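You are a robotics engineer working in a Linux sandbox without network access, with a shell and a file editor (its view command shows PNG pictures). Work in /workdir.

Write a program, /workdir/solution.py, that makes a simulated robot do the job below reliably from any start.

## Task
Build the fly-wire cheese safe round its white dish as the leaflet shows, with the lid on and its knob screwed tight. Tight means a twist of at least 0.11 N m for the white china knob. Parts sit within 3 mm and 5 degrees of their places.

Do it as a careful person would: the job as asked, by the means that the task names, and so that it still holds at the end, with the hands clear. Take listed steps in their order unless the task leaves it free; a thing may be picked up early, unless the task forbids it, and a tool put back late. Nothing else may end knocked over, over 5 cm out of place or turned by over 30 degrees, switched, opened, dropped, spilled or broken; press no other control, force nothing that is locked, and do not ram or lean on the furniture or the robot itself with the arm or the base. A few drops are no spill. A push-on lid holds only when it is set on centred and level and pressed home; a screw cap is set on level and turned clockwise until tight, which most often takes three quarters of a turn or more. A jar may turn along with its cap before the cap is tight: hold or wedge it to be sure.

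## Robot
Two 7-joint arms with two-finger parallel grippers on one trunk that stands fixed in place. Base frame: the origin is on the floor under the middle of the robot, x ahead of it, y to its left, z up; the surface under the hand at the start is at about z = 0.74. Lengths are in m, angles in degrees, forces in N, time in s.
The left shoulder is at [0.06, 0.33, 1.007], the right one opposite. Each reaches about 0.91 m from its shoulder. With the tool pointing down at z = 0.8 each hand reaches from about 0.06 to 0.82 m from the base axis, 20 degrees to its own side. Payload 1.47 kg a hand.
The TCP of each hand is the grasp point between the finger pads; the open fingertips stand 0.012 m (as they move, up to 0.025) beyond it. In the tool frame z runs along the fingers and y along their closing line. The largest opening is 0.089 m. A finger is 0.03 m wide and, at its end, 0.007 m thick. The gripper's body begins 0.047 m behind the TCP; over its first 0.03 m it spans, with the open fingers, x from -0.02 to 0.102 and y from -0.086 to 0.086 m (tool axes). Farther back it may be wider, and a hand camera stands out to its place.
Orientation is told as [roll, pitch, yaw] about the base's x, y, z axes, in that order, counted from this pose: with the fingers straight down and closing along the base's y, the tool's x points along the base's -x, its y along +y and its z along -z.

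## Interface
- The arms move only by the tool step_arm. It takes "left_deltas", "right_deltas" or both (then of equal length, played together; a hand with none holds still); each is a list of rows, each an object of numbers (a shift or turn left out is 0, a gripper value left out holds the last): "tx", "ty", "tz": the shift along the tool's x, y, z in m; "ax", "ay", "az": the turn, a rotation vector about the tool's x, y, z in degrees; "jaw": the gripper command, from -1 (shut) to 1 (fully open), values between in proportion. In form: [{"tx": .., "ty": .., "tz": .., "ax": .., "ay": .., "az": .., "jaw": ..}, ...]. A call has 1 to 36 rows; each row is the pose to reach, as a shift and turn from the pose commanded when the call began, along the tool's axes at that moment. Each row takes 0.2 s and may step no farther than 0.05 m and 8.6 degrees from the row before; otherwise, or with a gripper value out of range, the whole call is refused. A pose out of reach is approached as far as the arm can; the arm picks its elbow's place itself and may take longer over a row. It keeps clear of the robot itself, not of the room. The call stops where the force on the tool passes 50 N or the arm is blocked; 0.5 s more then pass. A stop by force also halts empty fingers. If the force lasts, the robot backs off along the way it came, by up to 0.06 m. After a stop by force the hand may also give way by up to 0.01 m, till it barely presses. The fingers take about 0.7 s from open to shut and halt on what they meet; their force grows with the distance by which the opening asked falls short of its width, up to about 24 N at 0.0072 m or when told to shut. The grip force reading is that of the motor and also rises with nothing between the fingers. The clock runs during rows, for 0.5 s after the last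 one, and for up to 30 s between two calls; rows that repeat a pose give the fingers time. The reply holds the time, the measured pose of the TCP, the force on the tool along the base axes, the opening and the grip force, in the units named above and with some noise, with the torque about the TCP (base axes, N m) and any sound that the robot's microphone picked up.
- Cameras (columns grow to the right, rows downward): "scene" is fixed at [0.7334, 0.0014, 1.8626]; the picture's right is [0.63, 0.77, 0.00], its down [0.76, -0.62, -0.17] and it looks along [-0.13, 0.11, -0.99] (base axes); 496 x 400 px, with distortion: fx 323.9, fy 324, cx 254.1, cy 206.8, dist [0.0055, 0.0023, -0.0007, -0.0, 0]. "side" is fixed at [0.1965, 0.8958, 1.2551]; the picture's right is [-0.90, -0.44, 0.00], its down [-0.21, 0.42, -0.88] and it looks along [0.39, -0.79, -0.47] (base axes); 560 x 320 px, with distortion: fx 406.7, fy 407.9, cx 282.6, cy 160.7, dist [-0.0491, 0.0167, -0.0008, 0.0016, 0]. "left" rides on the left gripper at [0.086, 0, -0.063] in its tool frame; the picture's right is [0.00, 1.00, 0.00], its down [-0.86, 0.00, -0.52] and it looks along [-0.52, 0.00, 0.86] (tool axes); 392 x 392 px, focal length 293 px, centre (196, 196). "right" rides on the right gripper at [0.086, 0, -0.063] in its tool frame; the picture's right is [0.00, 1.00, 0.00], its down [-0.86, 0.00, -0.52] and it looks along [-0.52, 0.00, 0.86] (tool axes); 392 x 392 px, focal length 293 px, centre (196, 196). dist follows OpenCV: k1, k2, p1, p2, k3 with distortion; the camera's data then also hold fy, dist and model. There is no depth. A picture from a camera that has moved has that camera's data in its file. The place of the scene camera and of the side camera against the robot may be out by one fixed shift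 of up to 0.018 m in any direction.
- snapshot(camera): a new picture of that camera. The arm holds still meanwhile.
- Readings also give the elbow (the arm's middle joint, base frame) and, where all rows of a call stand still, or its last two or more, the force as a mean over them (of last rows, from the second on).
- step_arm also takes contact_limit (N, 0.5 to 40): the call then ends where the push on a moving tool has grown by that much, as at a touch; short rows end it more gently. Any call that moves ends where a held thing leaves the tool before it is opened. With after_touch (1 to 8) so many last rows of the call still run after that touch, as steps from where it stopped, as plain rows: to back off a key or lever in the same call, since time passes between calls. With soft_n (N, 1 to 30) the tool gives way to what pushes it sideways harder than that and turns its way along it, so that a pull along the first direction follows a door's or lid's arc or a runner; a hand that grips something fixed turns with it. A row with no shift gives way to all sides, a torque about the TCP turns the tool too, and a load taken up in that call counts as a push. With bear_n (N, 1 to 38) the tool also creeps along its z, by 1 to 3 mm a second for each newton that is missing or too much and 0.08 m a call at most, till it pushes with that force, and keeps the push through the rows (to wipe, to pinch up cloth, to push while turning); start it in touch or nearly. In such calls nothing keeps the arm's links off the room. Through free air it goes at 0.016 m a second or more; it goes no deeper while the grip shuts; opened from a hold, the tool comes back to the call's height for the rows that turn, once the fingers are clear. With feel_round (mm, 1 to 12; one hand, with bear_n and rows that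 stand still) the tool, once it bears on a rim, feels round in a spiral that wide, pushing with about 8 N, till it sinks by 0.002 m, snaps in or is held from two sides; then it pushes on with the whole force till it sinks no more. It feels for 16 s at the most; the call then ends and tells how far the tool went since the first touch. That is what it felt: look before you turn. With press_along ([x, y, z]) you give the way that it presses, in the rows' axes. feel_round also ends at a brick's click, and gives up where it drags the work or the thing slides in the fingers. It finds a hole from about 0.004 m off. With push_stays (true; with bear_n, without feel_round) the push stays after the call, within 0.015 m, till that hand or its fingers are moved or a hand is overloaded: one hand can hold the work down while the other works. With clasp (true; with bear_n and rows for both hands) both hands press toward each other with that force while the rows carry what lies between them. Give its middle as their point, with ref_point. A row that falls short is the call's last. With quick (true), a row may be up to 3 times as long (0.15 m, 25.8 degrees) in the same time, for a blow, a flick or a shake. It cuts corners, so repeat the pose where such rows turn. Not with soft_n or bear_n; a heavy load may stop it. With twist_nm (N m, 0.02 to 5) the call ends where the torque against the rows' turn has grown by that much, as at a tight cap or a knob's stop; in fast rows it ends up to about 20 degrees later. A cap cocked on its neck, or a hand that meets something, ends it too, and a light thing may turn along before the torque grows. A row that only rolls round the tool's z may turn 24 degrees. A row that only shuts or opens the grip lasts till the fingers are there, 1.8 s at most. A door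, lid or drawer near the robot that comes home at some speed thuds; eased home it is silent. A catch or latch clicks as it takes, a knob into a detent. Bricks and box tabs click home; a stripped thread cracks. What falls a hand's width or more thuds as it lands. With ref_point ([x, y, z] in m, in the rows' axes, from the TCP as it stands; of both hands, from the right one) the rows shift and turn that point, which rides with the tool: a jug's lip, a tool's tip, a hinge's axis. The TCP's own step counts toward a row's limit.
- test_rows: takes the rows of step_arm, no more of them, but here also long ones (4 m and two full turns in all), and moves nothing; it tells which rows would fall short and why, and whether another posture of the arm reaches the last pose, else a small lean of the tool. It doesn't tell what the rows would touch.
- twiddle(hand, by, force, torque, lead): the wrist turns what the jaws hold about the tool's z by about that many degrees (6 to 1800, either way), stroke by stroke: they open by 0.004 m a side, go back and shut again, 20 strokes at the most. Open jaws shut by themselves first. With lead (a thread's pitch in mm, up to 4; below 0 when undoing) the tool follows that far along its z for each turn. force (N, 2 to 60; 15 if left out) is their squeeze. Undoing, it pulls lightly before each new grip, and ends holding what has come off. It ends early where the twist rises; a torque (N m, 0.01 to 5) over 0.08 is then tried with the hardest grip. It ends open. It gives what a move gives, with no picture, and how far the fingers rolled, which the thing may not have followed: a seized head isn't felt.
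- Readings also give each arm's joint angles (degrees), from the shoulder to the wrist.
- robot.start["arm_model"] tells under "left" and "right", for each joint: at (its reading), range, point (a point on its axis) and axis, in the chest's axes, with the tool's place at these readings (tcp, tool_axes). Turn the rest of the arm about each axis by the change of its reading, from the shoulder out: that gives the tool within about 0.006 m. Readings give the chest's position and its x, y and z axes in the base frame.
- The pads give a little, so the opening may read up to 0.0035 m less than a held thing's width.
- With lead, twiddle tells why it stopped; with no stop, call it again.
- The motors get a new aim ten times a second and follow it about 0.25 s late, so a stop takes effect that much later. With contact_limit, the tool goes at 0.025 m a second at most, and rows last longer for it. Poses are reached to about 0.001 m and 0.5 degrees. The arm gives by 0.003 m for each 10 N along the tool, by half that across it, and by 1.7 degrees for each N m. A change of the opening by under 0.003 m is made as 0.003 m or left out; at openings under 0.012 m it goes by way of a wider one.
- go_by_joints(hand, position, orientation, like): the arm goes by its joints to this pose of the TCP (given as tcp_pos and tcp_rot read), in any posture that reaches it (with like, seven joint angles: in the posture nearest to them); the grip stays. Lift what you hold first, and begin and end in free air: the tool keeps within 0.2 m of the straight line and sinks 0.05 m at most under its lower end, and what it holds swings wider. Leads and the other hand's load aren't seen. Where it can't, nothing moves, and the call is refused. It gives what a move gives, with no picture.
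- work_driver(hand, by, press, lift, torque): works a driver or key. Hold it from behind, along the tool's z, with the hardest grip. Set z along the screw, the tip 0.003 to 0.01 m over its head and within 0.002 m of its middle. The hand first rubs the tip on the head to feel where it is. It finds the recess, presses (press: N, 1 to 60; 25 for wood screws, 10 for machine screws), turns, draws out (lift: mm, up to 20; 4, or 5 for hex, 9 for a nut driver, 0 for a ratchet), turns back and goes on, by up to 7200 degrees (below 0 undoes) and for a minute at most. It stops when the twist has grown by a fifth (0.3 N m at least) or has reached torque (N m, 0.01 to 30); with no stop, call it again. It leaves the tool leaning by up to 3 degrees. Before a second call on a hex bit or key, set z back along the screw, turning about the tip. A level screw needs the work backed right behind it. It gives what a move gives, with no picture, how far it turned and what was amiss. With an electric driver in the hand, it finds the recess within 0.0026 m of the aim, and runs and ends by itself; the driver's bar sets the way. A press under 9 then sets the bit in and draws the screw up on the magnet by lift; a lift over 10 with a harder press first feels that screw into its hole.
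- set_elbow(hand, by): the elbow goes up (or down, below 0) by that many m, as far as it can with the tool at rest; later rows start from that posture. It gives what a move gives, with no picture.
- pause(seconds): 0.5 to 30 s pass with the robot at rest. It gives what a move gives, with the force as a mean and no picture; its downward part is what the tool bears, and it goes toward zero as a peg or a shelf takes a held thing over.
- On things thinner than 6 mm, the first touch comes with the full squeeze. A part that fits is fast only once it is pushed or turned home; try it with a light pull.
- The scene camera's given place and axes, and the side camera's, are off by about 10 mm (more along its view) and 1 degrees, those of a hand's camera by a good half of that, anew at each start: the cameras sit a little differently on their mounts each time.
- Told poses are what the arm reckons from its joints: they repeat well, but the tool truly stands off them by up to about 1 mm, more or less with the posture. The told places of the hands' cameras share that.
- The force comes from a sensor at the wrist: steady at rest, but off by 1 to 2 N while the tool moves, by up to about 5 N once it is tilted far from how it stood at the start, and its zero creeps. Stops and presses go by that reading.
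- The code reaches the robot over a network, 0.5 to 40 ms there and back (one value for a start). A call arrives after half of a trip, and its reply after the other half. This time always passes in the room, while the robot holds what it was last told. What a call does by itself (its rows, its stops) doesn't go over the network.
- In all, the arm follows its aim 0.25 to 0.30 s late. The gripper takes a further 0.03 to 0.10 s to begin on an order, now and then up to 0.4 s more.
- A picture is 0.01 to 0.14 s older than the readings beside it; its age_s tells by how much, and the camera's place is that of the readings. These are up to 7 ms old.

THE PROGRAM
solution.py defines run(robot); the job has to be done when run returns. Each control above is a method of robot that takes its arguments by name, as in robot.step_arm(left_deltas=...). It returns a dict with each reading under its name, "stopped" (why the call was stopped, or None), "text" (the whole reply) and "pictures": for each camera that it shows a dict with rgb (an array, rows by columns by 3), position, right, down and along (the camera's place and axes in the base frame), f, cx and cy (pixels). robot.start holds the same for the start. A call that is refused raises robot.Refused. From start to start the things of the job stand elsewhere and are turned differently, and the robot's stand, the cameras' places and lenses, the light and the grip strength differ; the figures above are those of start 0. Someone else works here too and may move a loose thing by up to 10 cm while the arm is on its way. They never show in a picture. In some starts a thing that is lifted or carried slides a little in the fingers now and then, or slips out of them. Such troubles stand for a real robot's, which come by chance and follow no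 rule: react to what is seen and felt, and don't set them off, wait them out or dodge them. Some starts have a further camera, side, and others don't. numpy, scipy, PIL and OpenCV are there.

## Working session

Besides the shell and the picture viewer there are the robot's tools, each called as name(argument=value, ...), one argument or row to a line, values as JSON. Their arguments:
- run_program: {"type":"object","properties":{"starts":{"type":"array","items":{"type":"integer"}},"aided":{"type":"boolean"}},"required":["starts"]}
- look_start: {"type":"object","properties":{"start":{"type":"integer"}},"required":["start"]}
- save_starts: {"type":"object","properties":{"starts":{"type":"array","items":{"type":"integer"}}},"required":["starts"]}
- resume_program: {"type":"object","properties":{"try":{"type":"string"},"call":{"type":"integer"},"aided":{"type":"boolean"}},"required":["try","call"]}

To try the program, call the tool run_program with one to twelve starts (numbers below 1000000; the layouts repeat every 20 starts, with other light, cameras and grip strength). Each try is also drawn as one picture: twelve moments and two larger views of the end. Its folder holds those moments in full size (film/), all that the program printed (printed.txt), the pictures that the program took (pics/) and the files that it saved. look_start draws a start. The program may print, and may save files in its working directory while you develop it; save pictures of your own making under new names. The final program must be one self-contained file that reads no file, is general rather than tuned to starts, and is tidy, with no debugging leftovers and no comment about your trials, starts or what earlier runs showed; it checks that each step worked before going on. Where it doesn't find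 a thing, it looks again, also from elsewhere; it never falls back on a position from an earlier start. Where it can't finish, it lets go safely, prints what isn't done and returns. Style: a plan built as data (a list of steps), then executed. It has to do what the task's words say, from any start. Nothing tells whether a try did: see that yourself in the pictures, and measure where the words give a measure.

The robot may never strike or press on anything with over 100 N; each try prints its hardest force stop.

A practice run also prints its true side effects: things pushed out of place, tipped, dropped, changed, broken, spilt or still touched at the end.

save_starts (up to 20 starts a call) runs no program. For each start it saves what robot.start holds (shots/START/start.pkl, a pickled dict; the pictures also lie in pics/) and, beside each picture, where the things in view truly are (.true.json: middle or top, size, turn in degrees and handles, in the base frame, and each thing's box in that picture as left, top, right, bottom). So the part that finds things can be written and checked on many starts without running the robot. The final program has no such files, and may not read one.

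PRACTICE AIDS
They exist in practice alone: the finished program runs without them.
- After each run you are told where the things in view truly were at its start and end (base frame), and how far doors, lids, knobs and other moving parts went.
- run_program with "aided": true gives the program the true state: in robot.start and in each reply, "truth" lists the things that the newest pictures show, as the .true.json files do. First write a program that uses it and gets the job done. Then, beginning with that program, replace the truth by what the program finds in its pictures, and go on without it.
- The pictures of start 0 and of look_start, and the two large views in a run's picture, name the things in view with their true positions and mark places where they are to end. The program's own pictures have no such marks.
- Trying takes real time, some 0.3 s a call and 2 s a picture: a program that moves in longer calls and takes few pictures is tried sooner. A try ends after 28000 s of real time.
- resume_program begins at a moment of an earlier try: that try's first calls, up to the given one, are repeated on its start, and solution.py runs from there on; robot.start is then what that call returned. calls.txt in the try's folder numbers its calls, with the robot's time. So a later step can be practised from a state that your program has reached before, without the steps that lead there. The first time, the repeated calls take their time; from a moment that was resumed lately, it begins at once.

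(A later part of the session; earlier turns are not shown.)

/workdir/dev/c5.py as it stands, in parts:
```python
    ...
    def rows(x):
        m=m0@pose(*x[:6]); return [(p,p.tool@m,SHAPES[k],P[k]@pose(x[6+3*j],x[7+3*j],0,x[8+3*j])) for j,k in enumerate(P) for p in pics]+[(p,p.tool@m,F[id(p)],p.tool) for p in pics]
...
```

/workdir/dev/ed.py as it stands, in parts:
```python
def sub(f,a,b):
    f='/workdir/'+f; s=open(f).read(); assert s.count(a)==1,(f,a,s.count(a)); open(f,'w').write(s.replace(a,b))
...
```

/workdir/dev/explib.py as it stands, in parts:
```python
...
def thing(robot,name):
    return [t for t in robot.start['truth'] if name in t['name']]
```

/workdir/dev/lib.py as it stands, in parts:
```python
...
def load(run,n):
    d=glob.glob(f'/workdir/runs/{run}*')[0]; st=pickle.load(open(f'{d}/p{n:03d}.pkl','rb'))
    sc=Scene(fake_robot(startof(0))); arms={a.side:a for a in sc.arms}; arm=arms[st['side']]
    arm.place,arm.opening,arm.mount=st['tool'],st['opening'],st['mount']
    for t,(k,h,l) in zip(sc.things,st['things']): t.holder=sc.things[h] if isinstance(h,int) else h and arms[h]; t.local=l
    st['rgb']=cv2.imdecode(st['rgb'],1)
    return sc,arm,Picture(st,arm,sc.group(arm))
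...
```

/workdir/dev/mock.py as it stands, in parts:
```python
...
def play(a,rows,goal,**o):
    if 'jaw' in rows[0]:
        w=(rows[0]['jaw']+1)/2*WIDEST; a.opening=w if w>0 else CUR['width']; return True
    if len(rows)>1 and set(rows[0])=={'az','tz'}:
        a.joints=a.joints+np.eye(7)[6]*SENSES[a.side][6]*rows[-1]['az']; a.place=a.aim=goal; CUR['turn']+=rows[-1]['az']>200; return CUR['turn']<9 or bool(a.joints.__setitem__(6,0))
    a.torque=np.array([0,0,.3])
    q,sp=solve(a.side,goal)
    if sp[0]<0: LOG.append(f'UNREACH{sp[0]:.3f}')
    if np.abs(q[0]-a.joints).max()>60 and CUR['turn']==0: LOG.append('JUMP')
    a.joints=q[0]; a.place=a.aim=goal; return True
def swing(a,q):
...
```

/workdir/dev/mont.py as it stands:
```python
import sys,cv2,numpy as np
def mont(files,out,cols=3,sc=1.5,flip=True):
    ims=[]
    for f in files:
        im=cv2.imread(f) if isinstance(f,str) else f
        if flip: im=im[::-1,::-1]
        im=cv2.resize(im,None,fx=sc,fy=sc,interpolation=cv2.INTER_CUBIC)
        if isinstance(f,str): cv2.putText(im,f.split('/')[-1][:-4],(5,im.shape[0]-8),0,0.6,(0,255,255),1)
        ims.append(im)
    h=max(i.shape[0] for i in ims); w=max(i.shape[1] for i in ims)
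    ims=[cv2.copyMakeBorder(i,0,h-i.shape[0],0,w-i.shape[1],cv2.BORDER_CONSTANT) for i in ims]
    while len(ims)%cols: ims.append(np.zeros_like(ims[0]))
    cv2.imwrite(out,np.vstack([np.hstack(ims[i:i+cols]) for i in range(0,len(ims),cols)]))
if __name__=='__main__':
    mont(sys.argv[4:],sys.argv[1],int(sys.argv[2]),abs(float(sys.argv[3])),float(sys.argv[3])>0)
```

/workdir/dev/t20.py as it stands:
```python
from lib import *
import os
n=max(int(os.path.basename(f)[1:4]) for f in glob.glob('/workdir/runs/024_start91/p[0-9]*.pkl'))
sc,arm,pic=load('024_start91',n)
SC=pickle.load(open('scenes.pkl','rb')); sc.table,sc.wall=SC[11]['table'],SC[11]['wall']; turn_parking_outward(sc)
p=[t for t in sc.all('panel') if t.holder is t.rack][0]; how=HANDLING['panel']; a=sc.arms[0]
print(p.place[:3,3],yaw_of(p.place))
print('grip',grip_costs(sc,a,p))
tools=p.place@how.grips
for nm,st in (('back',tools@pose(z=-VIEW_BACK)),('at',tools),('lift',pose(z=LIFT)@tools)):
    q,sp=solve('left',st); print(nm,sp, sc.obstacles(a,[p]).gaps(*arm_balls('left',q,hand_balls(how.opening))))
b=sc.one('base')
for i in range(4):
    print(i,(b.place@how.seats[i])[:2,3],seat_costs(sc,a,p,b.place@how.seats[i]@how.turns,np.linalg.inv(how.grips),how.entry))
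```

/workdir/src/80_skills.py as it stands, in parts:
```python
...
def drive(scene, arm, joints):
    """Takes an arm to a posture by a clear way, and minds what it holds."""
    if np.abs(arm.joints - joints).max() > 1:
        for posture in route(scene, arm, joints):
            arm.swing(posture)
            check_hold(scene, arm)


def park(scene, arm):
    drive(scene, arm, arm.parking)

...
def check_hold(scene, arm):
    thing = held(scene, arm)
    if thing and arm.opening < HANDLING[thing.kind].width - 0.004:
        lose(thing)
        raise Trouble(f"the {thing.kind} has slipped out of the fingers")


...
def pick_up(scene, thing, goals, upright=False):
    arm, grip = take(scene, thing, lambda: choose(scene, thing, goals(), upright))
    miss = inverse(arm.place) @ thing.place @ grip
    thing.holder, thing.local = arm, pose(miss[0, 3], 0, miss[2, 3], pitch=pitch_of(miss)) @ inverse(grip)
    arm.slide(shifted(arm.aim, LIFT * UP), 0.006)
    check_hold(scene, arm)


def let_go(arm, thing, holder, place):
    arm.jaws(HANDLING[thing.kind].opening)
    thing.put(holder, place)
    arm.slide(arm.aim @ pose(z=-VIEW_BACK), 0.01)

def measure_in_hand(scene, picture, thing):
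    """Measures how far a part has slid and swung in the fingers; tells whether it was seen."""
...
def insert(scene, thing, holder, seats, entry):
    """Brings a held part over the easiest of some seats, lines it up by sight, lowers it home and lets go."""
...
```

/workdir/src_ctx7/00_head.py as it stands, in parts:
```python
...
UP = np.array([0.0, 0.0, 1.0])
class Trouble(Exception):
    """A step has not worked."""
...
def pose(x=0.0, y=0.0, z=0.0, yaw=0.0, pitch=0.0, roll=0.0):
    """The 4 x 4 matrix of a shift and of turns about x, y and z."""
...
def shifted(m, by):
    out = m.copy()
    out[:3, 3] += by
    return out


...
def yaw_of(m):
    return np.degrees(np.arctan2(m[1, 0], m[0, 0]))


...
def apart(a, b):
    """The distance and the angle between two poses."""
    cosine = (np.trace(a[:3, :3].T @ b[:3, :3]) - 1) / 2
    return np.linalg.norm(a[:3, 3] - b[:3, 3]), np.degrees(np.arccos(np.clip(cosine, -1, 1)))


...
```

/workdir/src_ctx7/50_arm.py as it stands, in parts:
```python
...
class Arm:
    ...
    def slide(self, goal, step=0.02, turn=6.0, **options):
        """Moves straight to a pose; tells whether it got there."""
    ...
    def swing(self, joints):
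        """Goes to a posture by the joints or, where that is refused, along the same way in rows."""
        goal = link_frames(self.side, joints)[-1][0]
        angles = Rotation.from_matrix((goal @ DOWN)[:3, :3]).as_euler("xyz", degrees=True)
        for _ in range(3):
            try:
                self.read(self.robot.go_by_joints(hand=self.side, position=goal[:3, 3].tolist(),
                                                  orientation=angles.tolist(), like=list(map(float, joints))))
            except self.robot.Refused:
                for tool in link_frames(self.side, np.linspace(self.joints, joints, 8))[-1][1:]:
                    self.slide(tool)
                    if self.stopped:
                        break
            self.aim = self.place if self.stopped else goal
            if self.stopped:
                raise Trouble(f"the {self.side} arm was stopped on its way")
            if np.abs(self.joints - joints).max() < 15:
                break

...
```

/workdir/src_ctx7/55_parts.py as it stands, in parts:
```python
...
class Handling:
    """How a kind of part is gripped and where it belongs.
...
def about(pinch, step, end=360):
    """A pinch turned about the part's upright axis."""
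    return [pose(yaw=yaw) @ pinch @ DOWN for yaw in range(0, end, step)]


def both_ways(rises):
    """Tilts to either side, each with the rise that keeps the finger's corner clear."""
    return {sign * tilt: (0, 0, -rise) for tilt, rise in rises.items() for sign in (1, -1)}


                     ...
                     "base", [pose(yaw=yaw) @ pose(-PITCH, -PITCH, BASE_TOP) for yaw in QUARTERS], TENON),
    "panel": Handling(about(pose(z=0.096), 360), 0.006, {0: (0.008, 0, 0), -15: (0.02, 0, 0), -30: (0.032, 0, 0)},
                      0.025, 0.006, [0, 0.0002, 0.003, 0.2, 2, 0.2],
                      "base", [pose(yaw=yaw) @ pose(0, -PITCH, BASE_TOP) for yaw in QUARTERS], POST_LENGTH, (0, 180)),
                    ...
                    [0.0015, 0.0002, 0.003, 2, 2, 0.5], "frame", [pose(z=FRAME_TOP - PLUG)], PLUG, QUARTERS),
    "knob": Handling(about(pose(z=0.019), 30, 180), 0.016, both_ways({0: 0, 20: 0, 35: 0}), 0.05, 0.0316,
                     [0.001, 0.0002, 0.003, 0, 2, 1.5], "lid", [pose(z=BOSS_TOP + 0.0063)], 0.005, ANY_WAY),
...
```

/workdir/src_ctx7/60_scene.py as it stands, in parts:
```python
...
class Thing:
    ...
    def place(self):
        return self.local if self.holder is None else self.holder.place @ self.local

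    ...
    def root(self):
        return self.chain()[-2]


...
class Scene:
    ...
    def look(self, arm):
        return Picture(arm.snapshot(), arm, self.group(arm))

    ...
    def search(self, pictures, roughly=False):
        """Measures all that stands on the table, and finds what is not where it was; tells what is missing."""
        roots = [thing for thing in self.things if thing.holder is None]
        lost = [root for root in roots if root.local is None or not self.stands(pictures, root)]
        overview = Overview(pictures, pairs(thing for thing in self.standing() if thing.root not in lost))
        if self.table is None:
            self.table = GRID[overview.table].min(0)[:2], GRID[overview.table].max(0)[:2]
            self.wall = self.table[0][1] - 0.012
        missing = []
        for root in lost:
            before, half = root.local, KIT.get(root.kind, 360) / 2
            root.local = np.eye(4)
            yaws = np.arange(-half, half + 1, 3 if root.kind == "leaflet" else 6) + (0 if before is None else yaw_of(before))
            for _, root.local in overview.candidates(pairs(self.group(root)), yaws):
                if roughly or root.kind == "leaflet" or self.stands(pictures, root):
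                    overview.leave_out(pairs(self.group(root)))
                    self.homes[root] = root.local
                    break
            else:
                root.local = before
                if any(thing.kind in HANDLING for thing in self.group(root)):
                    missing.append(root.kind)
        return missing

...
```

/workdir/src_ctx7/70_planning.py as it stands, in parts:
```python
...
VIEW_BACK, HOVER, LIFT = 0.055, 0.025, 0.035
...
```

```bash
cd /workdir; for d in runs/01[6-9]_start* runs/02*_start*; do if [ -s $d/printed.txt ]; then n=$(grep -v "is built" $d/printed.txt | sort -u | cut -c1-110 | grep -v "^Not done" | tr '\n' '|'); [ -n "$n" ] && echo "${d#runs/}: $n"; fi; done | cut -c1-260
```

```text
016_start3:                                                                               ~~~~~^^^|                                        ~~~~~~^^^^|    action(scene, *arguments)|    def w(*a): say('==', title); return action(*a)|    got = runpy.run_path("sol
017_start21: slide panel 2 into the grooves: it found no way there; nothing moved|
017_start32: set the base within reach: the frame is not where it was|slide panel 1 into the grooves: a place is out of the left arm's reach|slide panel 1 into the grooves: it found no way there; nothing moved|
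018_start40:                                                                               ~~~~~^^^|                                        ~~~~~~^^^^|    action(scene, *arguments)|    def w(*a): say('==', title); return action(*a)|    got = runpy.run_path("so
018_start42: slide panel 1 into the grooves: the panel does not go into its seat|
018_start44: slide panel 3 into the grooves: the panel does not go into its seat|
018_start45: put the lid on: the lid is not where it was|
018_start46: set the knob on its stud: the knob does not go into its seat|
018_start47: slide panel 2 into the grooves: the panel does not go into its seat|slide panel 2 into the grooves: the panel is not seen as it should lie in the fingers|
018_start48: find the parts: the right camera's pictures do not fit|stand post 1 in the base: the post_rack is not where it was|
018_start49: slide panel 1 into the grooves: the panel does not go into its seat|
018_start50: slide panel 1 into the grooves: the panel does not go into its seat|slide panel 1 into the grooves: the panel's seat is out of reach|
018_start51: slide panel 3 into the grooves: the panel does not go into its seat|slide panel 3 into the grooves: the panel is not seen as it should lie in the fingers|
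018_start52: set the base within reach: no free spot was found for the frame|
018_start53: put the lid on: the lid is not where it was|
019_start40: set the knob on its stud: the base is not where it was|set the knob on its stud: the knob does not lie as it should|set the knob on its stud: the knob is not seen as it should lie in the fingers|
019_start42: slide panel 1 into the grooves: the panel is not seen as it should lie in the fingers|
019_start47: put the lid on: the base is not where it was|
019_start50: set the top frame on the pegs: the base is not where it was|set the top frame on the pegs: the frame has slipped out of the fingers|set the top frame on the pegs: the right arm was stopped on its way|
020_start54: slide panel 1 into the grooves: the panel does not go into its seat|
020_start55: put the lid on: the lid does not go into its seat|
020_start56: let go safely: the panel's seat is out of reach with this grip|slide panel 4 into the grooves: the panel does not go into its seat|slide panel 4 into the grooves: the panel's seat is out of reach with this grip|
020_start57: slide panel 1 into the grooves: the panel does not go into its seat|
020_start58: bring the panels within reach: the panel_rack is not where it was|put the lid on: the lid does not go into its seat|slide panel 1 into the grooves: the panel does not go into its seat|slide panel 2 into the grooves: the panel does not go into its 
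020_start60: let go safely: the panel's seat is out of reach with this grip|slide panel 4 into the grooves: the panel does not go into its seat|slide panel 4 into the grooves: the panel's seat is out of reach with this grip|
021_start63: put the lid on: the lid has slipped out of the fingers|
021_start65: put the lid on: the lid is not where it was|
021_start66: screw the knob tight: the base is not where it was|
021_start67: slide panel 1 into the grooves: the panel does not go into its seat|slide panel 1 into the grooves: the panel_rack is not where it was|
021_start71: bring the panels within reach: the panel_rack is not where it was|slide panel 1 into the grooves: the panel does not lie as it should|slide panel 1 into the grooves: the panel was not gripped|
021_start76: bring the panels within reach: the panel_rack is not where it was|
022_start67: -1.5 0 False z -2.6 F [-0.3  0.2  0.6] T mNm [  1.6  50.  -10. ] |-3 0 False z -2.3 F [ 0.4 -0.1  1.7] T mNm [  -5.  -159.9    0. ] |0 -1.5 False z -2.7 F [-0.1  0.1  0.6] T mNm [-9.1 30.3  0. ] |0 0 False z -2.7 F [0.  0.1 0.5] T mNm [  0.   0. -
023_start71:    change [ 0.  0.  0.  0. -0.  0.]|   change [ 0.  0. -0.  0. -0.  0.]|   change [ 0.  0. -0. -0.  0.  0.]|   change [ 0.1 -0.   0.  -0.  -0.  -0. ]|   change [ 0.1 -0.  -0.1 -0.   0.1  0. ]|   change [ 0.5  0.   0.2 -0.  -0.2  0. ]|   change [ 0
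024_start70: put the dish into the recess: the dish was not gripped|
024_start72: set the base within reach: the base is not where it was|
024_start75: put the lid on: the lid has slipped out of the fingers|set the knob on its stud: the right arm was stopped on its way|
024_start87: set the top frame on the pegs: the frame has slipped out of the fingers|set the top frame on the pegs: the frame is not where it was|
024_start91: slide panel 4 into the grooves: no grip was found for the panel|
```

```bash
cd /workdir/dev; cat slips.py; python3 slips.py 024 2>&1 | tail -40; python3 slips.py 021 2>&1 | tail -40
```

```text
from lib import *
import re
# per hold: pose in hand at successive pictures, relative to the grip's nominal pose (about the pinch)
for d in sorted(glob.glob(f'/workdir/runs/{sys.argv[1]}*')):
    out=[];ref={}
    for f in sorted(glob.glob(d+'/p*.pkl')):
        st=pickle.load(open(f,'rb'))
        for i,(k,h,l) in enumerate(st['things']):
            if isinstance(h,str):
                r=ref.setdefault(i,[l,l,f[-7:-4]]); P=pose(z=HANDLING[k].depth)
                D=inverse(P)@l@inverse(r[1])@P; r[1]=l
                v=np.r_[D[:3,3]*1e3,Rotation.from_matrix(D[:3,:3]).as_rotvec(degrees=True)]
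                if np.abs(v[:3]).max()>2.2 or np.abs(v[4:5]).max()>2: out.append(f"p{int(f[-7:-4])-1}{k}[{' '.join('%.0f'%x for x in v)}]")
            else: ref.pop(i,None)
    print(d[-2:],*out[:12])
68
70 p32post[-0 -0 -3 -0 1 0]
72 p32post[-0 -0 4 -0 -3 -0] p62lid[2 0 -2 0 0 -0]
73
74 p32panel[-1 -0 -2 -0 -1 0]
75 p12dish[-2 -1 3 -5 -3 -0] p51frame[-0 0 4 -1 -0 -0]
86
87 p11dish[-0 0 6 -1 1 -0] p16post[-0 0 3 0 -2 -0]
91 p10dish[-1 -1 3 -5 -2 -0] p14post[1 -0 3 -0 0 -0] p32panel[2 0 4 0 0 -0]
96
62
63 p16post[5 0 16 -0 0 0] p21post[-1 -0 3 -0 -0 0] p34panel[-0 -0 -2 -0 -0 -0] p42panel[-0 -0 4 -0 1 -0]
64
65
66 p8dish[-1 1 5 5 -0 -1] p17post[-1 -0 3 -0 -0 -0] p30panel[1 0 5 0 0 -0] p34panel[5 -0 17 1 9 -0] p38panel[-0 -0 3 -0 1 0]
67
69
71 p38panel[1 -0 -0 0 4 -0] p39panel[-1 0 -2 0 -5 -0] p40panel[5 0 8 0 6 -0]
76
80 p17post[0 -0 3 -0 -1 0] p30panel[-0 0 4 -0 1 0]
```

```bash
cd /workdir; grep -n -B6 -A6 -E "RAISED" runs/024_start75/log.txt | cut -c1-200 | head -70
```

```text
370-552 == set the knob on its stud
371-558    p65 knob 0.91/57 [-0.2  0.2 -0. ]
372-558    p65 knob 0.91/57 [-0.2  0.2 -0. ]
373-558    p65 knob 0.91/57 [-0.2  0.2 -0. ]
374-563   take knob right tilt 0 w=31.6 at [ 602.5 -383.3] q=[ -6.  30.   0. 110.   0.  40.  -6.]
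375-567    stop r stopped (right hand): the held thing left the tool; the commanded pose [649.  -74.8 986.5] F [-3.3  7.6  4.6] heard: thud
376:567   insert RAISED Trouble('the right arm was stopped on its way')
377-603    p66 base 0.94/1035 [-0.4 -1.4 -0.2]
378-603    p66 base 0.94/1035 [-0.4 -1.4 -0.2]
379-603    p66 base 0.94/1035 [-0.4 -1.4 -0.2]
380-603    p66 panel_rack 0.92/261 [-0.2 -0.1  0. ]
381-603    p66 panel_rack 0.92/261 [-0.2 -0.1  0. ]
382-603    p66 panel_rack 0.92/261 [-0.2 -0.1  0. ]
```

```bash
cd /workdir; for r in 021_start76 021_start71 020_start58 021_start66 024_start72 024_start70; do echo "## $r"; grep -n -B5 -m1 -E "RAISED" runs/$r/log.txt | cut -c1-150;  done; cd dev; python3 - <<'E'
from lib import *
import os
for run in ['021_start76','021_start71','020_start58','021_start66','024_start72','024_start70','021_start65','024_start87','018_start45','018_start53']:
    fs=sorted(glob.glob(f'/workdir/runs/{run}/p[0-9]*.pkl')); last={}; out=[]
    for f in fs[7:]:
        st=pickle.load(open(f,'rb'))
        for i,(k,h,l) in enumerate(st['things'][:8]):
            if h is None and l is not None:
                if i in last and apart(l,last[i])[0]>0.012: out.append(f"{f[-7:-4]} {k} {((l-last[i])[:2,3]*100).round(1)} {(yaw_of(l)-yaw_of(last[i])):.0f}")
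                last[i]=l
    print(run,out)
E
```

```text
## 021_start76
18-33   survey 
19-33 == bring the panels within reach
20-51    p7 panel_rack 0.45/400 [ 0.8 -0.4 -0.4] 0.4 0.4 0.6 0.3 0.8
21-51    p7 panel_rack 0.48/361 [-0.4 -1.5 -0.1] 0.7 0.5 0.5 0.3 0.9
22-51    p7 panel_rack 0.48/361 [-0.4 -1.5 -0.1] 0.7 0.5 0.5 0.4 0.9
23:51   take RAISED Trouble('the panel_rack is not where it was')
## 021_start71
22-51    p7 panel_rack 0.75/408 [-0.4 -0.4 -0. ] 1.0 0.6 0.6 0.9
23-56   take panel left tilt 0 w=5.6 at [682.7 221.4] q=[  9.  38.   2.  83.  -1.  59. -95.]
24-63    p8 panel_rack 0.44/395 [ 0.5 -1.8 -0.4] 0.5 0.6 0.2 0.5
25-63    p8 panel_rack 0.55/413 [-1.  -2.2  0.5] 1.0 0.5 0.6 0.5
26-63    p8 panel_rack 0.55/413 [-1.1 -2.2  0.5] 1.0 0.5 0.6 0.5
27:63   shove RAISED Trouble('the panel_rack is not where it was')
## 020_start58
20-50    p7 panel_rack 0.86/393 [-0.3 -0.1  0.1] 1.0 1.0 0.8 0.8 1.0
21-55   take panel left tilt 0 w=5.6 at [639.2 225.8] q=[ 11.  30.   0.  96.  -0.  55. -74.]
22-62    p8 panel_rack 0.38/355 [-0.6  2.1 -0.1] 0.8 0.6 0.2 0.2
23-62    p8 panel_rack 0.53/374 [ 1.1  2.6 -0.1] 0.7 0.2 0.7 0.6
24-62    p8 panel_rack 0.56/380 [ 1.   2.7 -0.1] 0.7 0.2 0.7 0.7
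25:62   shove RAISED Trouble('the panel_rack is not where it was')
## 021_start66
450-460   check_seated 
451-460 == screw the knob tight
452-470    p58 base 0.47/367 [0.4 0.4 0.5] 0.5 0.5 0.5 0.3
453-470    p58 base 0.56/365 [-0.5  0.8 -0.1] 0.9 1.0 0.2 0.2
454-470    p58 base 0.55/365 [-0.5  0.8 -0.1] 0.9 1.0 0.2 0.2
455:470   take RAISED Trouble('the base is not where it was')
## 024_start72
31-70    stop r stopped in row 10 (right hand): the force on the tool changed by as mu [ 569.2 -318.8  767.5] F [0.  0.1 0.1]
32-70   lower above 1.7 err [ 0.7  0.3  1.7 -0.1  0.1 -0.2] F [0.  0.1 0.1]
33-79    p9 base 0.05/138 [-0.  -1.1 -0.2]
34-79    p9 base 0.07/145 [-2.9  1.7 -0. ]
35-79    p9 base 0.26/171 [-18.4  13.4   0.4]
36:79   take RAISED Trouble('the base is not where it was')
## 024_start70
28-64 == set the base within reach
29-64 == put the dish into the recess
30-74    p9 dish 0.84/64 [ 0.8 -0.3  0. ]
31-74    p9 dish 0.84/64 [ 0.8 -0.3  0. ]
32-74    p9 dish 0.83/64 [ 0.8 -0.3  0. ]
33:81   take RAISED Trouble('the dish was not gripped')
021_start76 []
021_start71 []
020_start58 ['016 base [-8. -2.] 0', '130 lid [-13.7  -8.6] -177', '144 knob [-0.3  2.3] 0']
021_start66 []
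024_start72 ['016 base [-9.1  2.1] 0', '017 base [-6.1  2.1] 0']
024_start70 ['016 dish [8.7 3.7] -0', '067 knob [-15.1  -0.9] 90']
021_start65 ['059 lid [-4.  -3.6] -2', '065 knob [-12.6  -1.7] -180']
024_start87 ['064 frame [0.8 7.6] 1']
018_start45 ['067 knob [-12.8  -1.2] 90']
018_start53 ['010 base [-10.   0.] 15']
```

```bash
cd /workdir; sed -n '383,440p' runs/024_start75/log.txt | awk '!s[$0]++' | grep -E "knob|==|take" | cut -c1-160; ls runs/024_start75/film; grep -n "567\.\|566\.\|565\.\|564\." runs/024_start75/calls.txt | cut -c1-250
```

```text
603    p69 knob 0.07/70 [3.2 0.6 0. ]
603    p69 knob 0.08/70 [ 3.7 -0.5  0. ]
603    p69 knob 0.06/66 [10.9 -6.6 -0. ]
603    p66 knob 0.00/0 [0. 0. 0.]
603    p69 knob 0.96/80 [ 1.2 -1.3  0. ]
636    p75 knob 0.85/80 [-0.  -0.2  0. ]
636    p75 knob 0.86/80 [-0.  -0.2  0. ]
636 == set the knob on its stud
644    p78 knob 0.93/57 [-0.  -0.4 -0. ]
644    p78 knob 0.93/57 [ 0.  -0.4 -0. ]
651   take knob right tilt 0 w=31.6 at [ 735.2 -117.9] q=[17. 65.  1. 48. -1. 67. 18.]
660    p79 knob@hand 0.93/60 [-0.2  0.1  0.1  0.4  1. ]
660    p79 knob@hand 0.93/60 [-0.2  0.1  0.1  0.4  0.9]
660    p79 knob@hand 0.89/64 [-0.2  0.1  0.1  0.4  1. ]
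660    p79 knob@hand 0.90/59 [-0.3  0.1 -5.9  0.4  0.7]
660    p79 knob@hand 0.31/64 [ 0.1  0.1  3.2  0.6 -1.6]
660    p79 knob@hand 0.36/68 [ 0.6  0.1 -1.4 -0.1 -0.7]
664    p80 knob@hand 0.88/60 [ 0.1  0.  -0.1  0.   0.1]
664    p80 knob@hand 0.88/60 [ 0.1  0.  -0.1  0.   0.2]
664    p80 knob@hand 0.88/64 [ 0.1  0.  -0.1  0.   0.1]
664    p80 knob@hand 0.88/60 [-0.1  0.1 -5.9  0.  -0.1]
664    p80 knob@hand 0.34/55 [ 0.2  0.  -3.2 -0.8 -0.1]
664    p80 knob@hand 0.36/61 [ 1.1  0.1 -1.7  1.2 -0.8]
670    p81 knob 0.89/62 [-0.3 -0.1 -0.6  0.   0.1  0.2]
670    p81 knob 0.90/62 [-0.3 -0.1 -0.6  0.   0.1  0.2]
670    p81 knob 0.90/61 [-0.3  0.  -0.7  0.   0.1  0.5]
670 == screw the knob tight
685   take knob left tilt 0 w=31.6 at [587.8  32.1] q=[ 29.  28.   1.  84.  -0.  68. 130.]
00_0s.png
01_51s.png
02_77s.png
03_114s.png
04_142s.png
05_198s.png
06_248s.png
07_365s.png
08_455s.png
09_625s.png
10_735s.png
11_822s.png
374:374 565.1 s step_arm
375:375 567.2 s go_by_joints
```

```bash
cd /workdir/dev; cat w.py; python3 w.py 024_start75:65r 024_start75:66r 024_start75:69r 024_start75:70r 024_start75:72r 024_start75:73r
```

```text
from lib import *
# w.py run:n[h|r] ... ; overlays with the poses known at the NEXT picture if suffix +
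ims=[]
for a in sys.argv[1:]:
    run,n=a.split(':'); k=int(n.rstrip('hr+')); sc,arm,pic=load(run,k)
    if '+' in n:
        s2,_,_=load(run,k+1)
        for t,u in zip(sc.things,s2.things):
            if (isinstance(t.holder,Arm))==(isinstance(u.holder,Arm)): t.local=u.local
        pic.load={t:t.place for t in sc.group(arm)}
    ims.append(cv2.resize(pic.rgb[:,:,::-1],None,fx=2,fy=2,interpolation=cv2.INTER_CUBIC) if 'r' in n else overlay(sc,pic,sc.group(arm),S=6,crop=True) if 'h' in n else overlay(sc,pic,S=2))
sheet(ims,cols=min(3,len(ims)),H=520)
```

View /workdir/pics/a.png

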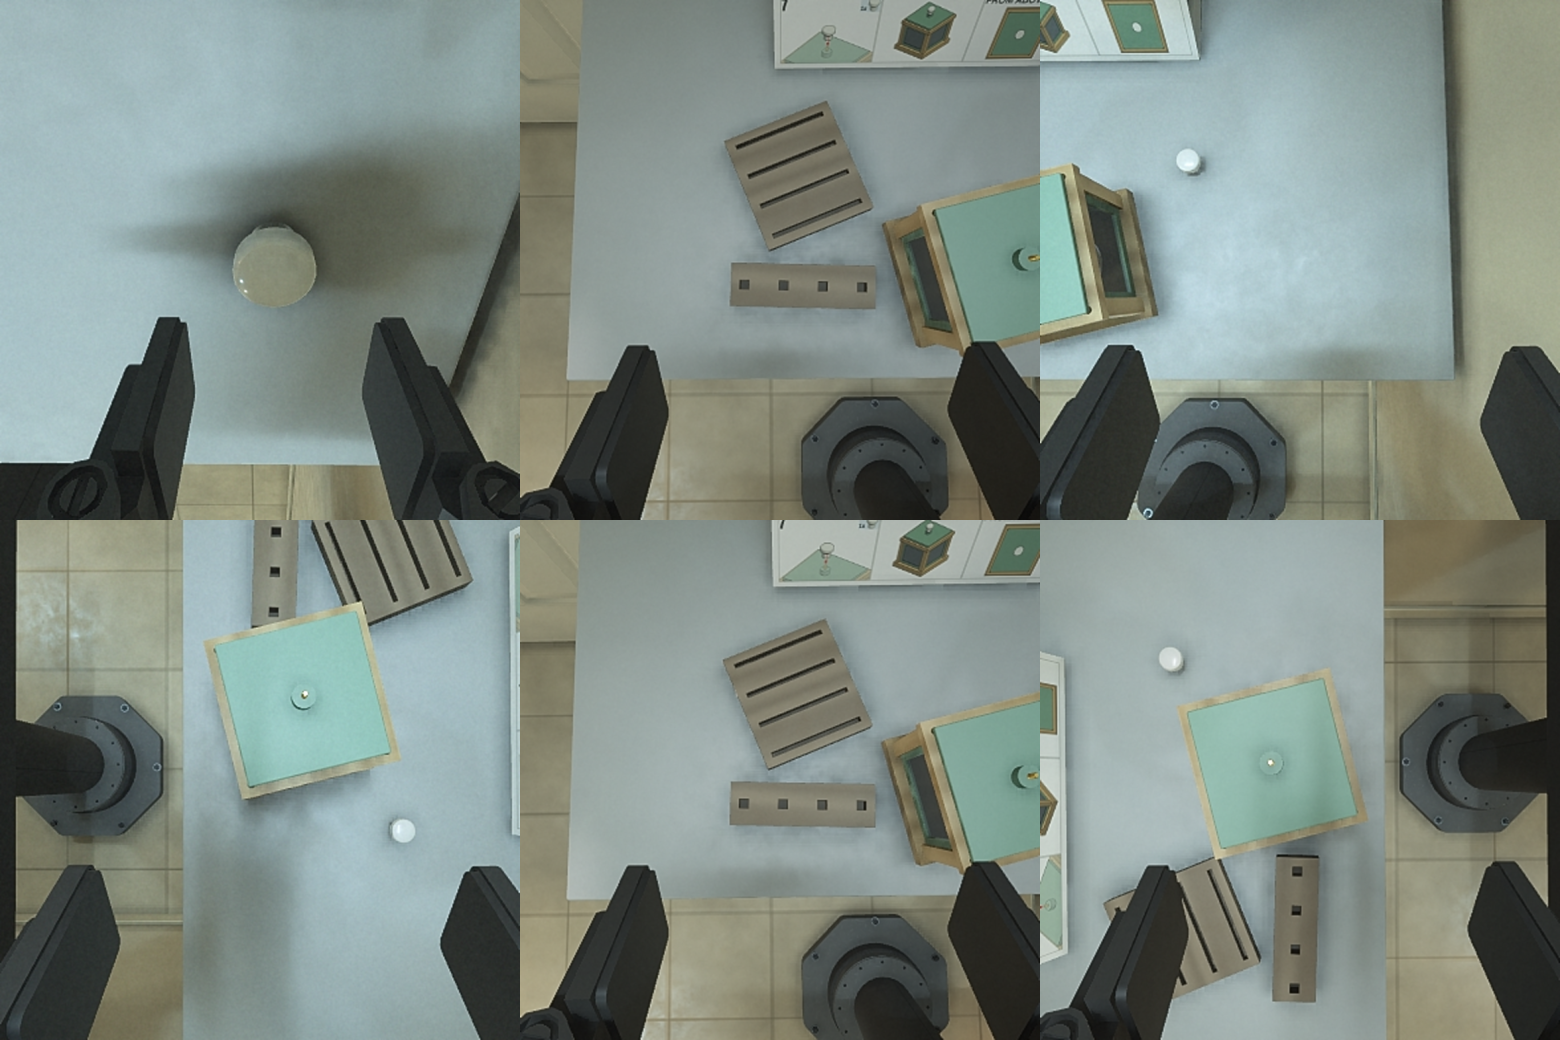

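```bash
cd /workdir; cat dev/ed.py; python3 - <<'E'
import sys; sys.path.insert(0,'dev')
from ed import *
sub('src/55_parts.py','''    "panel": Handling(about(pose(z=0.096), 360), 0.006, {0: (0.008, 0, 0), -15: (0.02, 0, 0), -30: (0.032, 0, 0)},
''','''    "panel": Handling(about(pose(z=0.096), 360), 0.006, {-t: (0.008 + 0.0008 * t, 0, 0) for t in (0, 8, 15, 22, 30)},
''')
sub('src/55_parts.py','''about(pose(z=0.019), 30, 180), 0.016, both_ways({0: 0, 20: 0, 35: 0}), 0.05''','''about(pose(z=0.019), 30, 180), 0.01, both_ways({0: 0, 20: 0.004, 35: 0.005}), 0.05''')
sub('src/50_arm.py','''        """Goes to a posture by the joints or, where that is refused, along the same way in rows."""''','''        """Goes to a posture by the joints or, where that is refused, along the same way in rows."""''')
sub('src/50_arm.py','''            if self.stopped:
                raise Trouble(f"the {self.side} arm was stopped on its way")
            if np.abs(self.joints - joints).max() < 15:
                break
''','''            if self.stopped or np.abs(self.joints - joints).max() < 15:
                break
''')
sub('src/80_skills.py','''            arm.swing(posture)
            check_hold(scene, arm)
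''','''            arm.swing(posture)
            stopped = arm.stopped
            check_hold(scene, arm, settle=bool(stopped))
            if stopped:
                raise Trouble(f"the {arm.side} arm was stopped on its way")
''')
E
grep -n "left the tool" runs/02*/log.txt | cut -c1-200; grep -n -A3 -B3 "left the tool" runs/024_start87/log.txt | cut -c1-200; sed -n 370,380p runs/024_start75/calls.txt
```

```text
def sub(f,a,b):
    f='/workdir/'+f; s=open(f).read(); assert s.count(a)==1,(f,a,s.count(a)); open(f,'w').write(s.replace(a,b))
def cut(f,a,b,new):
    f='/workdir/'+f; s=open(f).read(); i=s.index(a); j=s.index(b,i) if b else len(s); open(f,'w').write(s[:i]+new+s[j:])
runs/021_start63/log.txt:393:456    stop r stopped in row 6 (right hand): the held thing left the tool; the comma [ 722.8 -241.9  817. ] F [0.2 0.2 0.1]
runs/024_start75/log.txt:334:487    stop r stopped in row 5 (right hand): the held thing left the tool; the comma [ 737.4 -210.2  806.1] F [-0.3  0.3  0. ]
runs/024_start75/log.txt:375:567    stop r stopped (right hand): the held thing left the tool; the commanded pose [649.  -74.8 986.5] F [-3.3  7.6  4.6] heard: thud
runs/024_start87/log.txt:310:419    stop r stopped in row 6 (right hand): the held thing left the tool; the comma [ 602.  -443.3  801.6] F [ 0.1 -0.4 -0.5]
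307-405 == set the top frame on the pegs
308-413    p50 frame 0.96/171 [-0.1  0.6  0.1]
309-418   take frame right tilt 0 w=24.8 at [ 532.9 -421.4] q=[-12.  32.   0. 108.  -0.  40. -84.]
310:419    stop r stopped in row 6 (right hand): the held thing left the tool; the comma [ 602.  -443.3  801.6] F [ 0.1 -0.4 -0.5]
311-453    p54 base 0.92/2435 [ 0.4  0.  -0.1]
312-453    p54 base 0.93/2435 [ 0.4  0.  -0.1]
313-453    p54 base 0.92/2435 [ 0.4  0.  -0.1]
370 558.4 s snapshot
371 559.3 s step_arm
372 562.0 s step_arm
373 563.4 s step_arm
374 565.1 s step_arm
375 567.2 s go_by_joints
376 569.9 s go_by_joints
377 570.8 s step_arm
378 573.0 s go_by_joints
379 574.6 s go_by_joints
380 576.9 s go_by_joints
```

```bash
cd /workdir; python3 - <<'E'
import sys; sys.path.insert(0,'dev')
from ed import *
sub('src/80_skills.py','''            stopped = arm.stopped
            check_hold(scene, arm, settle=bool(stopped))
            if stopped:
''','''            check_hold(scene, arm)
            if arm.stopped:
''')
sub('src/80_skills.py','''    arm.slide(shifted(arm.aim, LIFT * UP), 0.006)
    check_hold(scene, arm)


def let_go''','''    arm.slide(shifted(arm.aim, LIFT * UP), 0.006)
    check_hold(scene, arm)
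    taken = thing.place
    if not thing.rack and measure_in_hand(scene, scene.look(arm), thing) and taken[2, 3] - thing.place[2, 3] > 0.009:
        raise Trouble(f"the {thing.kind} has slid to the fingertips")


def let_go''')
sub('src/60_scene.py','''                    self.homes[root] = root.local
''','''                    if before is None or not self.calibrated or apart(before, root.local)[0] > 0.02:
                        self.homes[root] = root.local
''')
sub('dev/mock.py',"a.joints=q[0]; a.place=a.aim=goal; return True","a.joints=q[0]; a.place=a.aim=goal; a.stopped=None; return True")
E
cd dev; python3 t20.py; export OMP_NUM_THREADS=1; (python3 mock.py 0 1 2 3 4 5 6 7 8 9 > /tmp/m1.txt 2>&1 &  python3 mock.py 10 11 12 13 14 15 16 17 18 19 > /tmp/m2.txt 2>&1; wait); cat /tmp/m1.txt /tmp/m2.txt | sed -E 's/diL.*poL?R?[0-9.]+(\/[0-9]+)? pa/.. pa/'
```

```text
[0.7745 0.1847 0.746 ] 52.40329031487423
grip [inf inf inf inf inf inf inf inf inf inf]
back [-0.0164  0.0043  0.0203  0.0337  0.0456 -0.0233 -0.0468 -0.0685 -0.091  -0.117 ] [0.0827 0.0662 0.0512 0.039  0.0295 0.1072 0.1058 0.0995 0.0934 0.0873]
at [-0.0068  0.0107  0.024   0.0351  0.0448 -0.0138 -0.0337 -0.0523 -0.0716 -0.0941] [ 0.0361  0.0171  0.0009 -0.0121 -0.022   0.0609  0.0566  0.0533  0.0507  0.0489]
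lift [-0.0124  0.0053  0.0191  0.0308  0.0415 -0.0193 -0.0393 -0.0576 -0.0765 -0.0984] [0.0652 0.0489 0.0339 0.02   0.007  0.0941 0.0889 0.0848 0.0815 0.079 ]
0 [ 0.6314 -0.0773] [[   inf 1.7658 1.2188 1.071  1.465     inf    inf    inf    inf    inf]
 [   inf    inf    inf    inf    inf    inf 1.7658 1.2188 1.071  1.465 ]]
1 [ 0.7029 -0.0048] [[   inf    inf    inf    inf    inf    inf    inf    inf 1.9242 1.2159]
 [   inf    inf    inf 1.9242 1.2159    inf    inf    inf    inf    inf]]
2 [0.6304 0.0667] [[1.05      inf    inf    inf    inf 1.663  1.5884 1.489  1.4584    inf]
 [1.663  1.5884 1.489  1.4584    inf 1.05      inf    inf    inf    inf]]
3 [ 0.5589 -0.0058] [[0.     0.     0.     0.3248 1.3979 0.     0.     0.3391    inf    inf]
 [0.     0.     0.3391    inf    inf 0.     0.     0.     0.3248 1.3979]]
0 park-5 .. paL1.5 paL0.6 paL0.6 paL0.6/15 frR1.7 liR0.8/20 knR1.1 knL0.0 gap 6 n56 16s
1 park-10 [-8,-2,0] baL0.0 .. paR1.1/15 paL0.8/8 paL0.6 paL0.1/8 frR1.7 liR0.6/20 knR1.1 knL0.0 gap 6 n56 14s
2 park-20 .. paL0.6 paL0.6 paL0.5 paL0.0 frL1.6 liR0.0 knR1.6 knL0.0 gap 6 n56 13s
3 park-20 [-4,1,-8] paL0.6 [2,0,15] baL0.0 .. paL0.6 paL0.6 paL0.6 paL0.1/8 frR1.6 liR0.0 knR1.2 knR0.0 gap 6 n56 17s
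4 park-30 .. paR0.6 paL0.6 paL0.6 paL0.0 frR2.2 liR0.0 knR1.2 knL0.0 gap 6 n54 13s
5 park-20 [-4,1,22] paL0.6 .. paL0.6 paL0.6 paL0.5 paL0.4/15 frR1.6 liR0.6/20 knR2.7/20 knR1.1 knL0.0 gap 6 n58 16s
6 park-20 .. paL1.2/15 paL0.8/8 paL0.6 paL0.0 frR1.7 liR0.2 knR1.1 knL0.0 gap 6 n53 14s
7 park-20 [-6,2,0] baR0.0 .. paL3.1/22 paL1.2/15 paL0.6 paL0.1/8 frR1.6 liR0.6/20 knR1.1 knR0.0 gap 6 n59 13s
8 park-30 [2,0,-15] baL0.0 .. paL1.1/15 paL1.0/15 paL0.7/8 paL0.2/8 frR1.6 liR0.0 knR5.1/20 knR1.1 knL0.0 gap 6 n63 13s
9 park-30 [-4,1,0] paL0.6 [-12,2,0] baR0.0 .. paL0.8/8 paL0.7/8 paL0.6 paL0.0 frR1.6 liR0.0 knR1.1 knR0.0 gap 6 n57 16s
10 park-20 [-4,1,0] paL1.5 .. paL0.9/8 paL0.7/8 paL0.5 paL0.1/8 frR1.7 liR0.0 knR2.9/20 knR1.1 knL0.0 gap 6 n59 17s
11 park-10 [-3,3,-22] paL0.6 .. paL2.8/22 paL1.2/15 paL1.0 FAIL slide panel 4 into the grooves: no grip was found for the panel gap 6 n36 14s
12 park-30 frR3.0 [-16,2,0] baR0.0 .. paL1.0/15 paL0.8/8 paL0.6 paL0.4/15 frR1.7 liR0.1 knR1.1 knL0.0 gap 6 n61 19s
13 park-20 [-4,1,15] paL0.6 [-12,-2,0] baL0.0 .. paL1.2/15 paL0.8/8 paL0.7/8 paL0.4/15 frR1.6 liR0.0 knR1.3 knL0.0 gap 6 n59 16s
14 park-5 [-4,2,8] paL0.6 .. paL0.8/8 paL0.7 paL0.6 paL0.1/8 frL1.6 liR0.1 knR1.1 knL0.0 gap 4 n55 16s
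15 park-5 [-2,-1,22] paL0.6 [-12,-2,0] baL0.0 .. paL0.7/8 paL0.7/8 paL0.7/8 paL0.4/15 frL1.6 liR0.0 knR1.3 knL0.0 gap 6 n56 16s
16 park-20 [-2,1,8] paL0.7 .. paR1.0/15 paL1.1/15 paL0.6 paL0.4/15 frR1.6 liR0.6/20 knR1.2 knR0.0 gap 6 n57 16s
17 park-30 [-18,0,0] baR0.1 .. paR0.7/8 paL1.0/15 paL0.6 paL0.6/15 frR1.6 liR0.7/20 knR1.1 knR0.0 gap 6 n55 12s
18 park-10 [-4,1,0] paL0.6 [-8,-2,0] baL0.0 .. paL1.0/15 paL0.8/8 paL0.6 <gap 4 at 28 [0.7  0.25 0.88]->[0.58 0.04 0.99]> paL0.1/8 frR1.6 liR0.6/20 knR2.7/20 knR1.2 knL0.0 gap 4 n59 16s
19 park-5 .. paL0.6 paL0.6 paL0.6 paL1.1 frL1.6 liL0.0 knR2.7/20 knR1.1 knL0.0 gap 5 n55 14s
```

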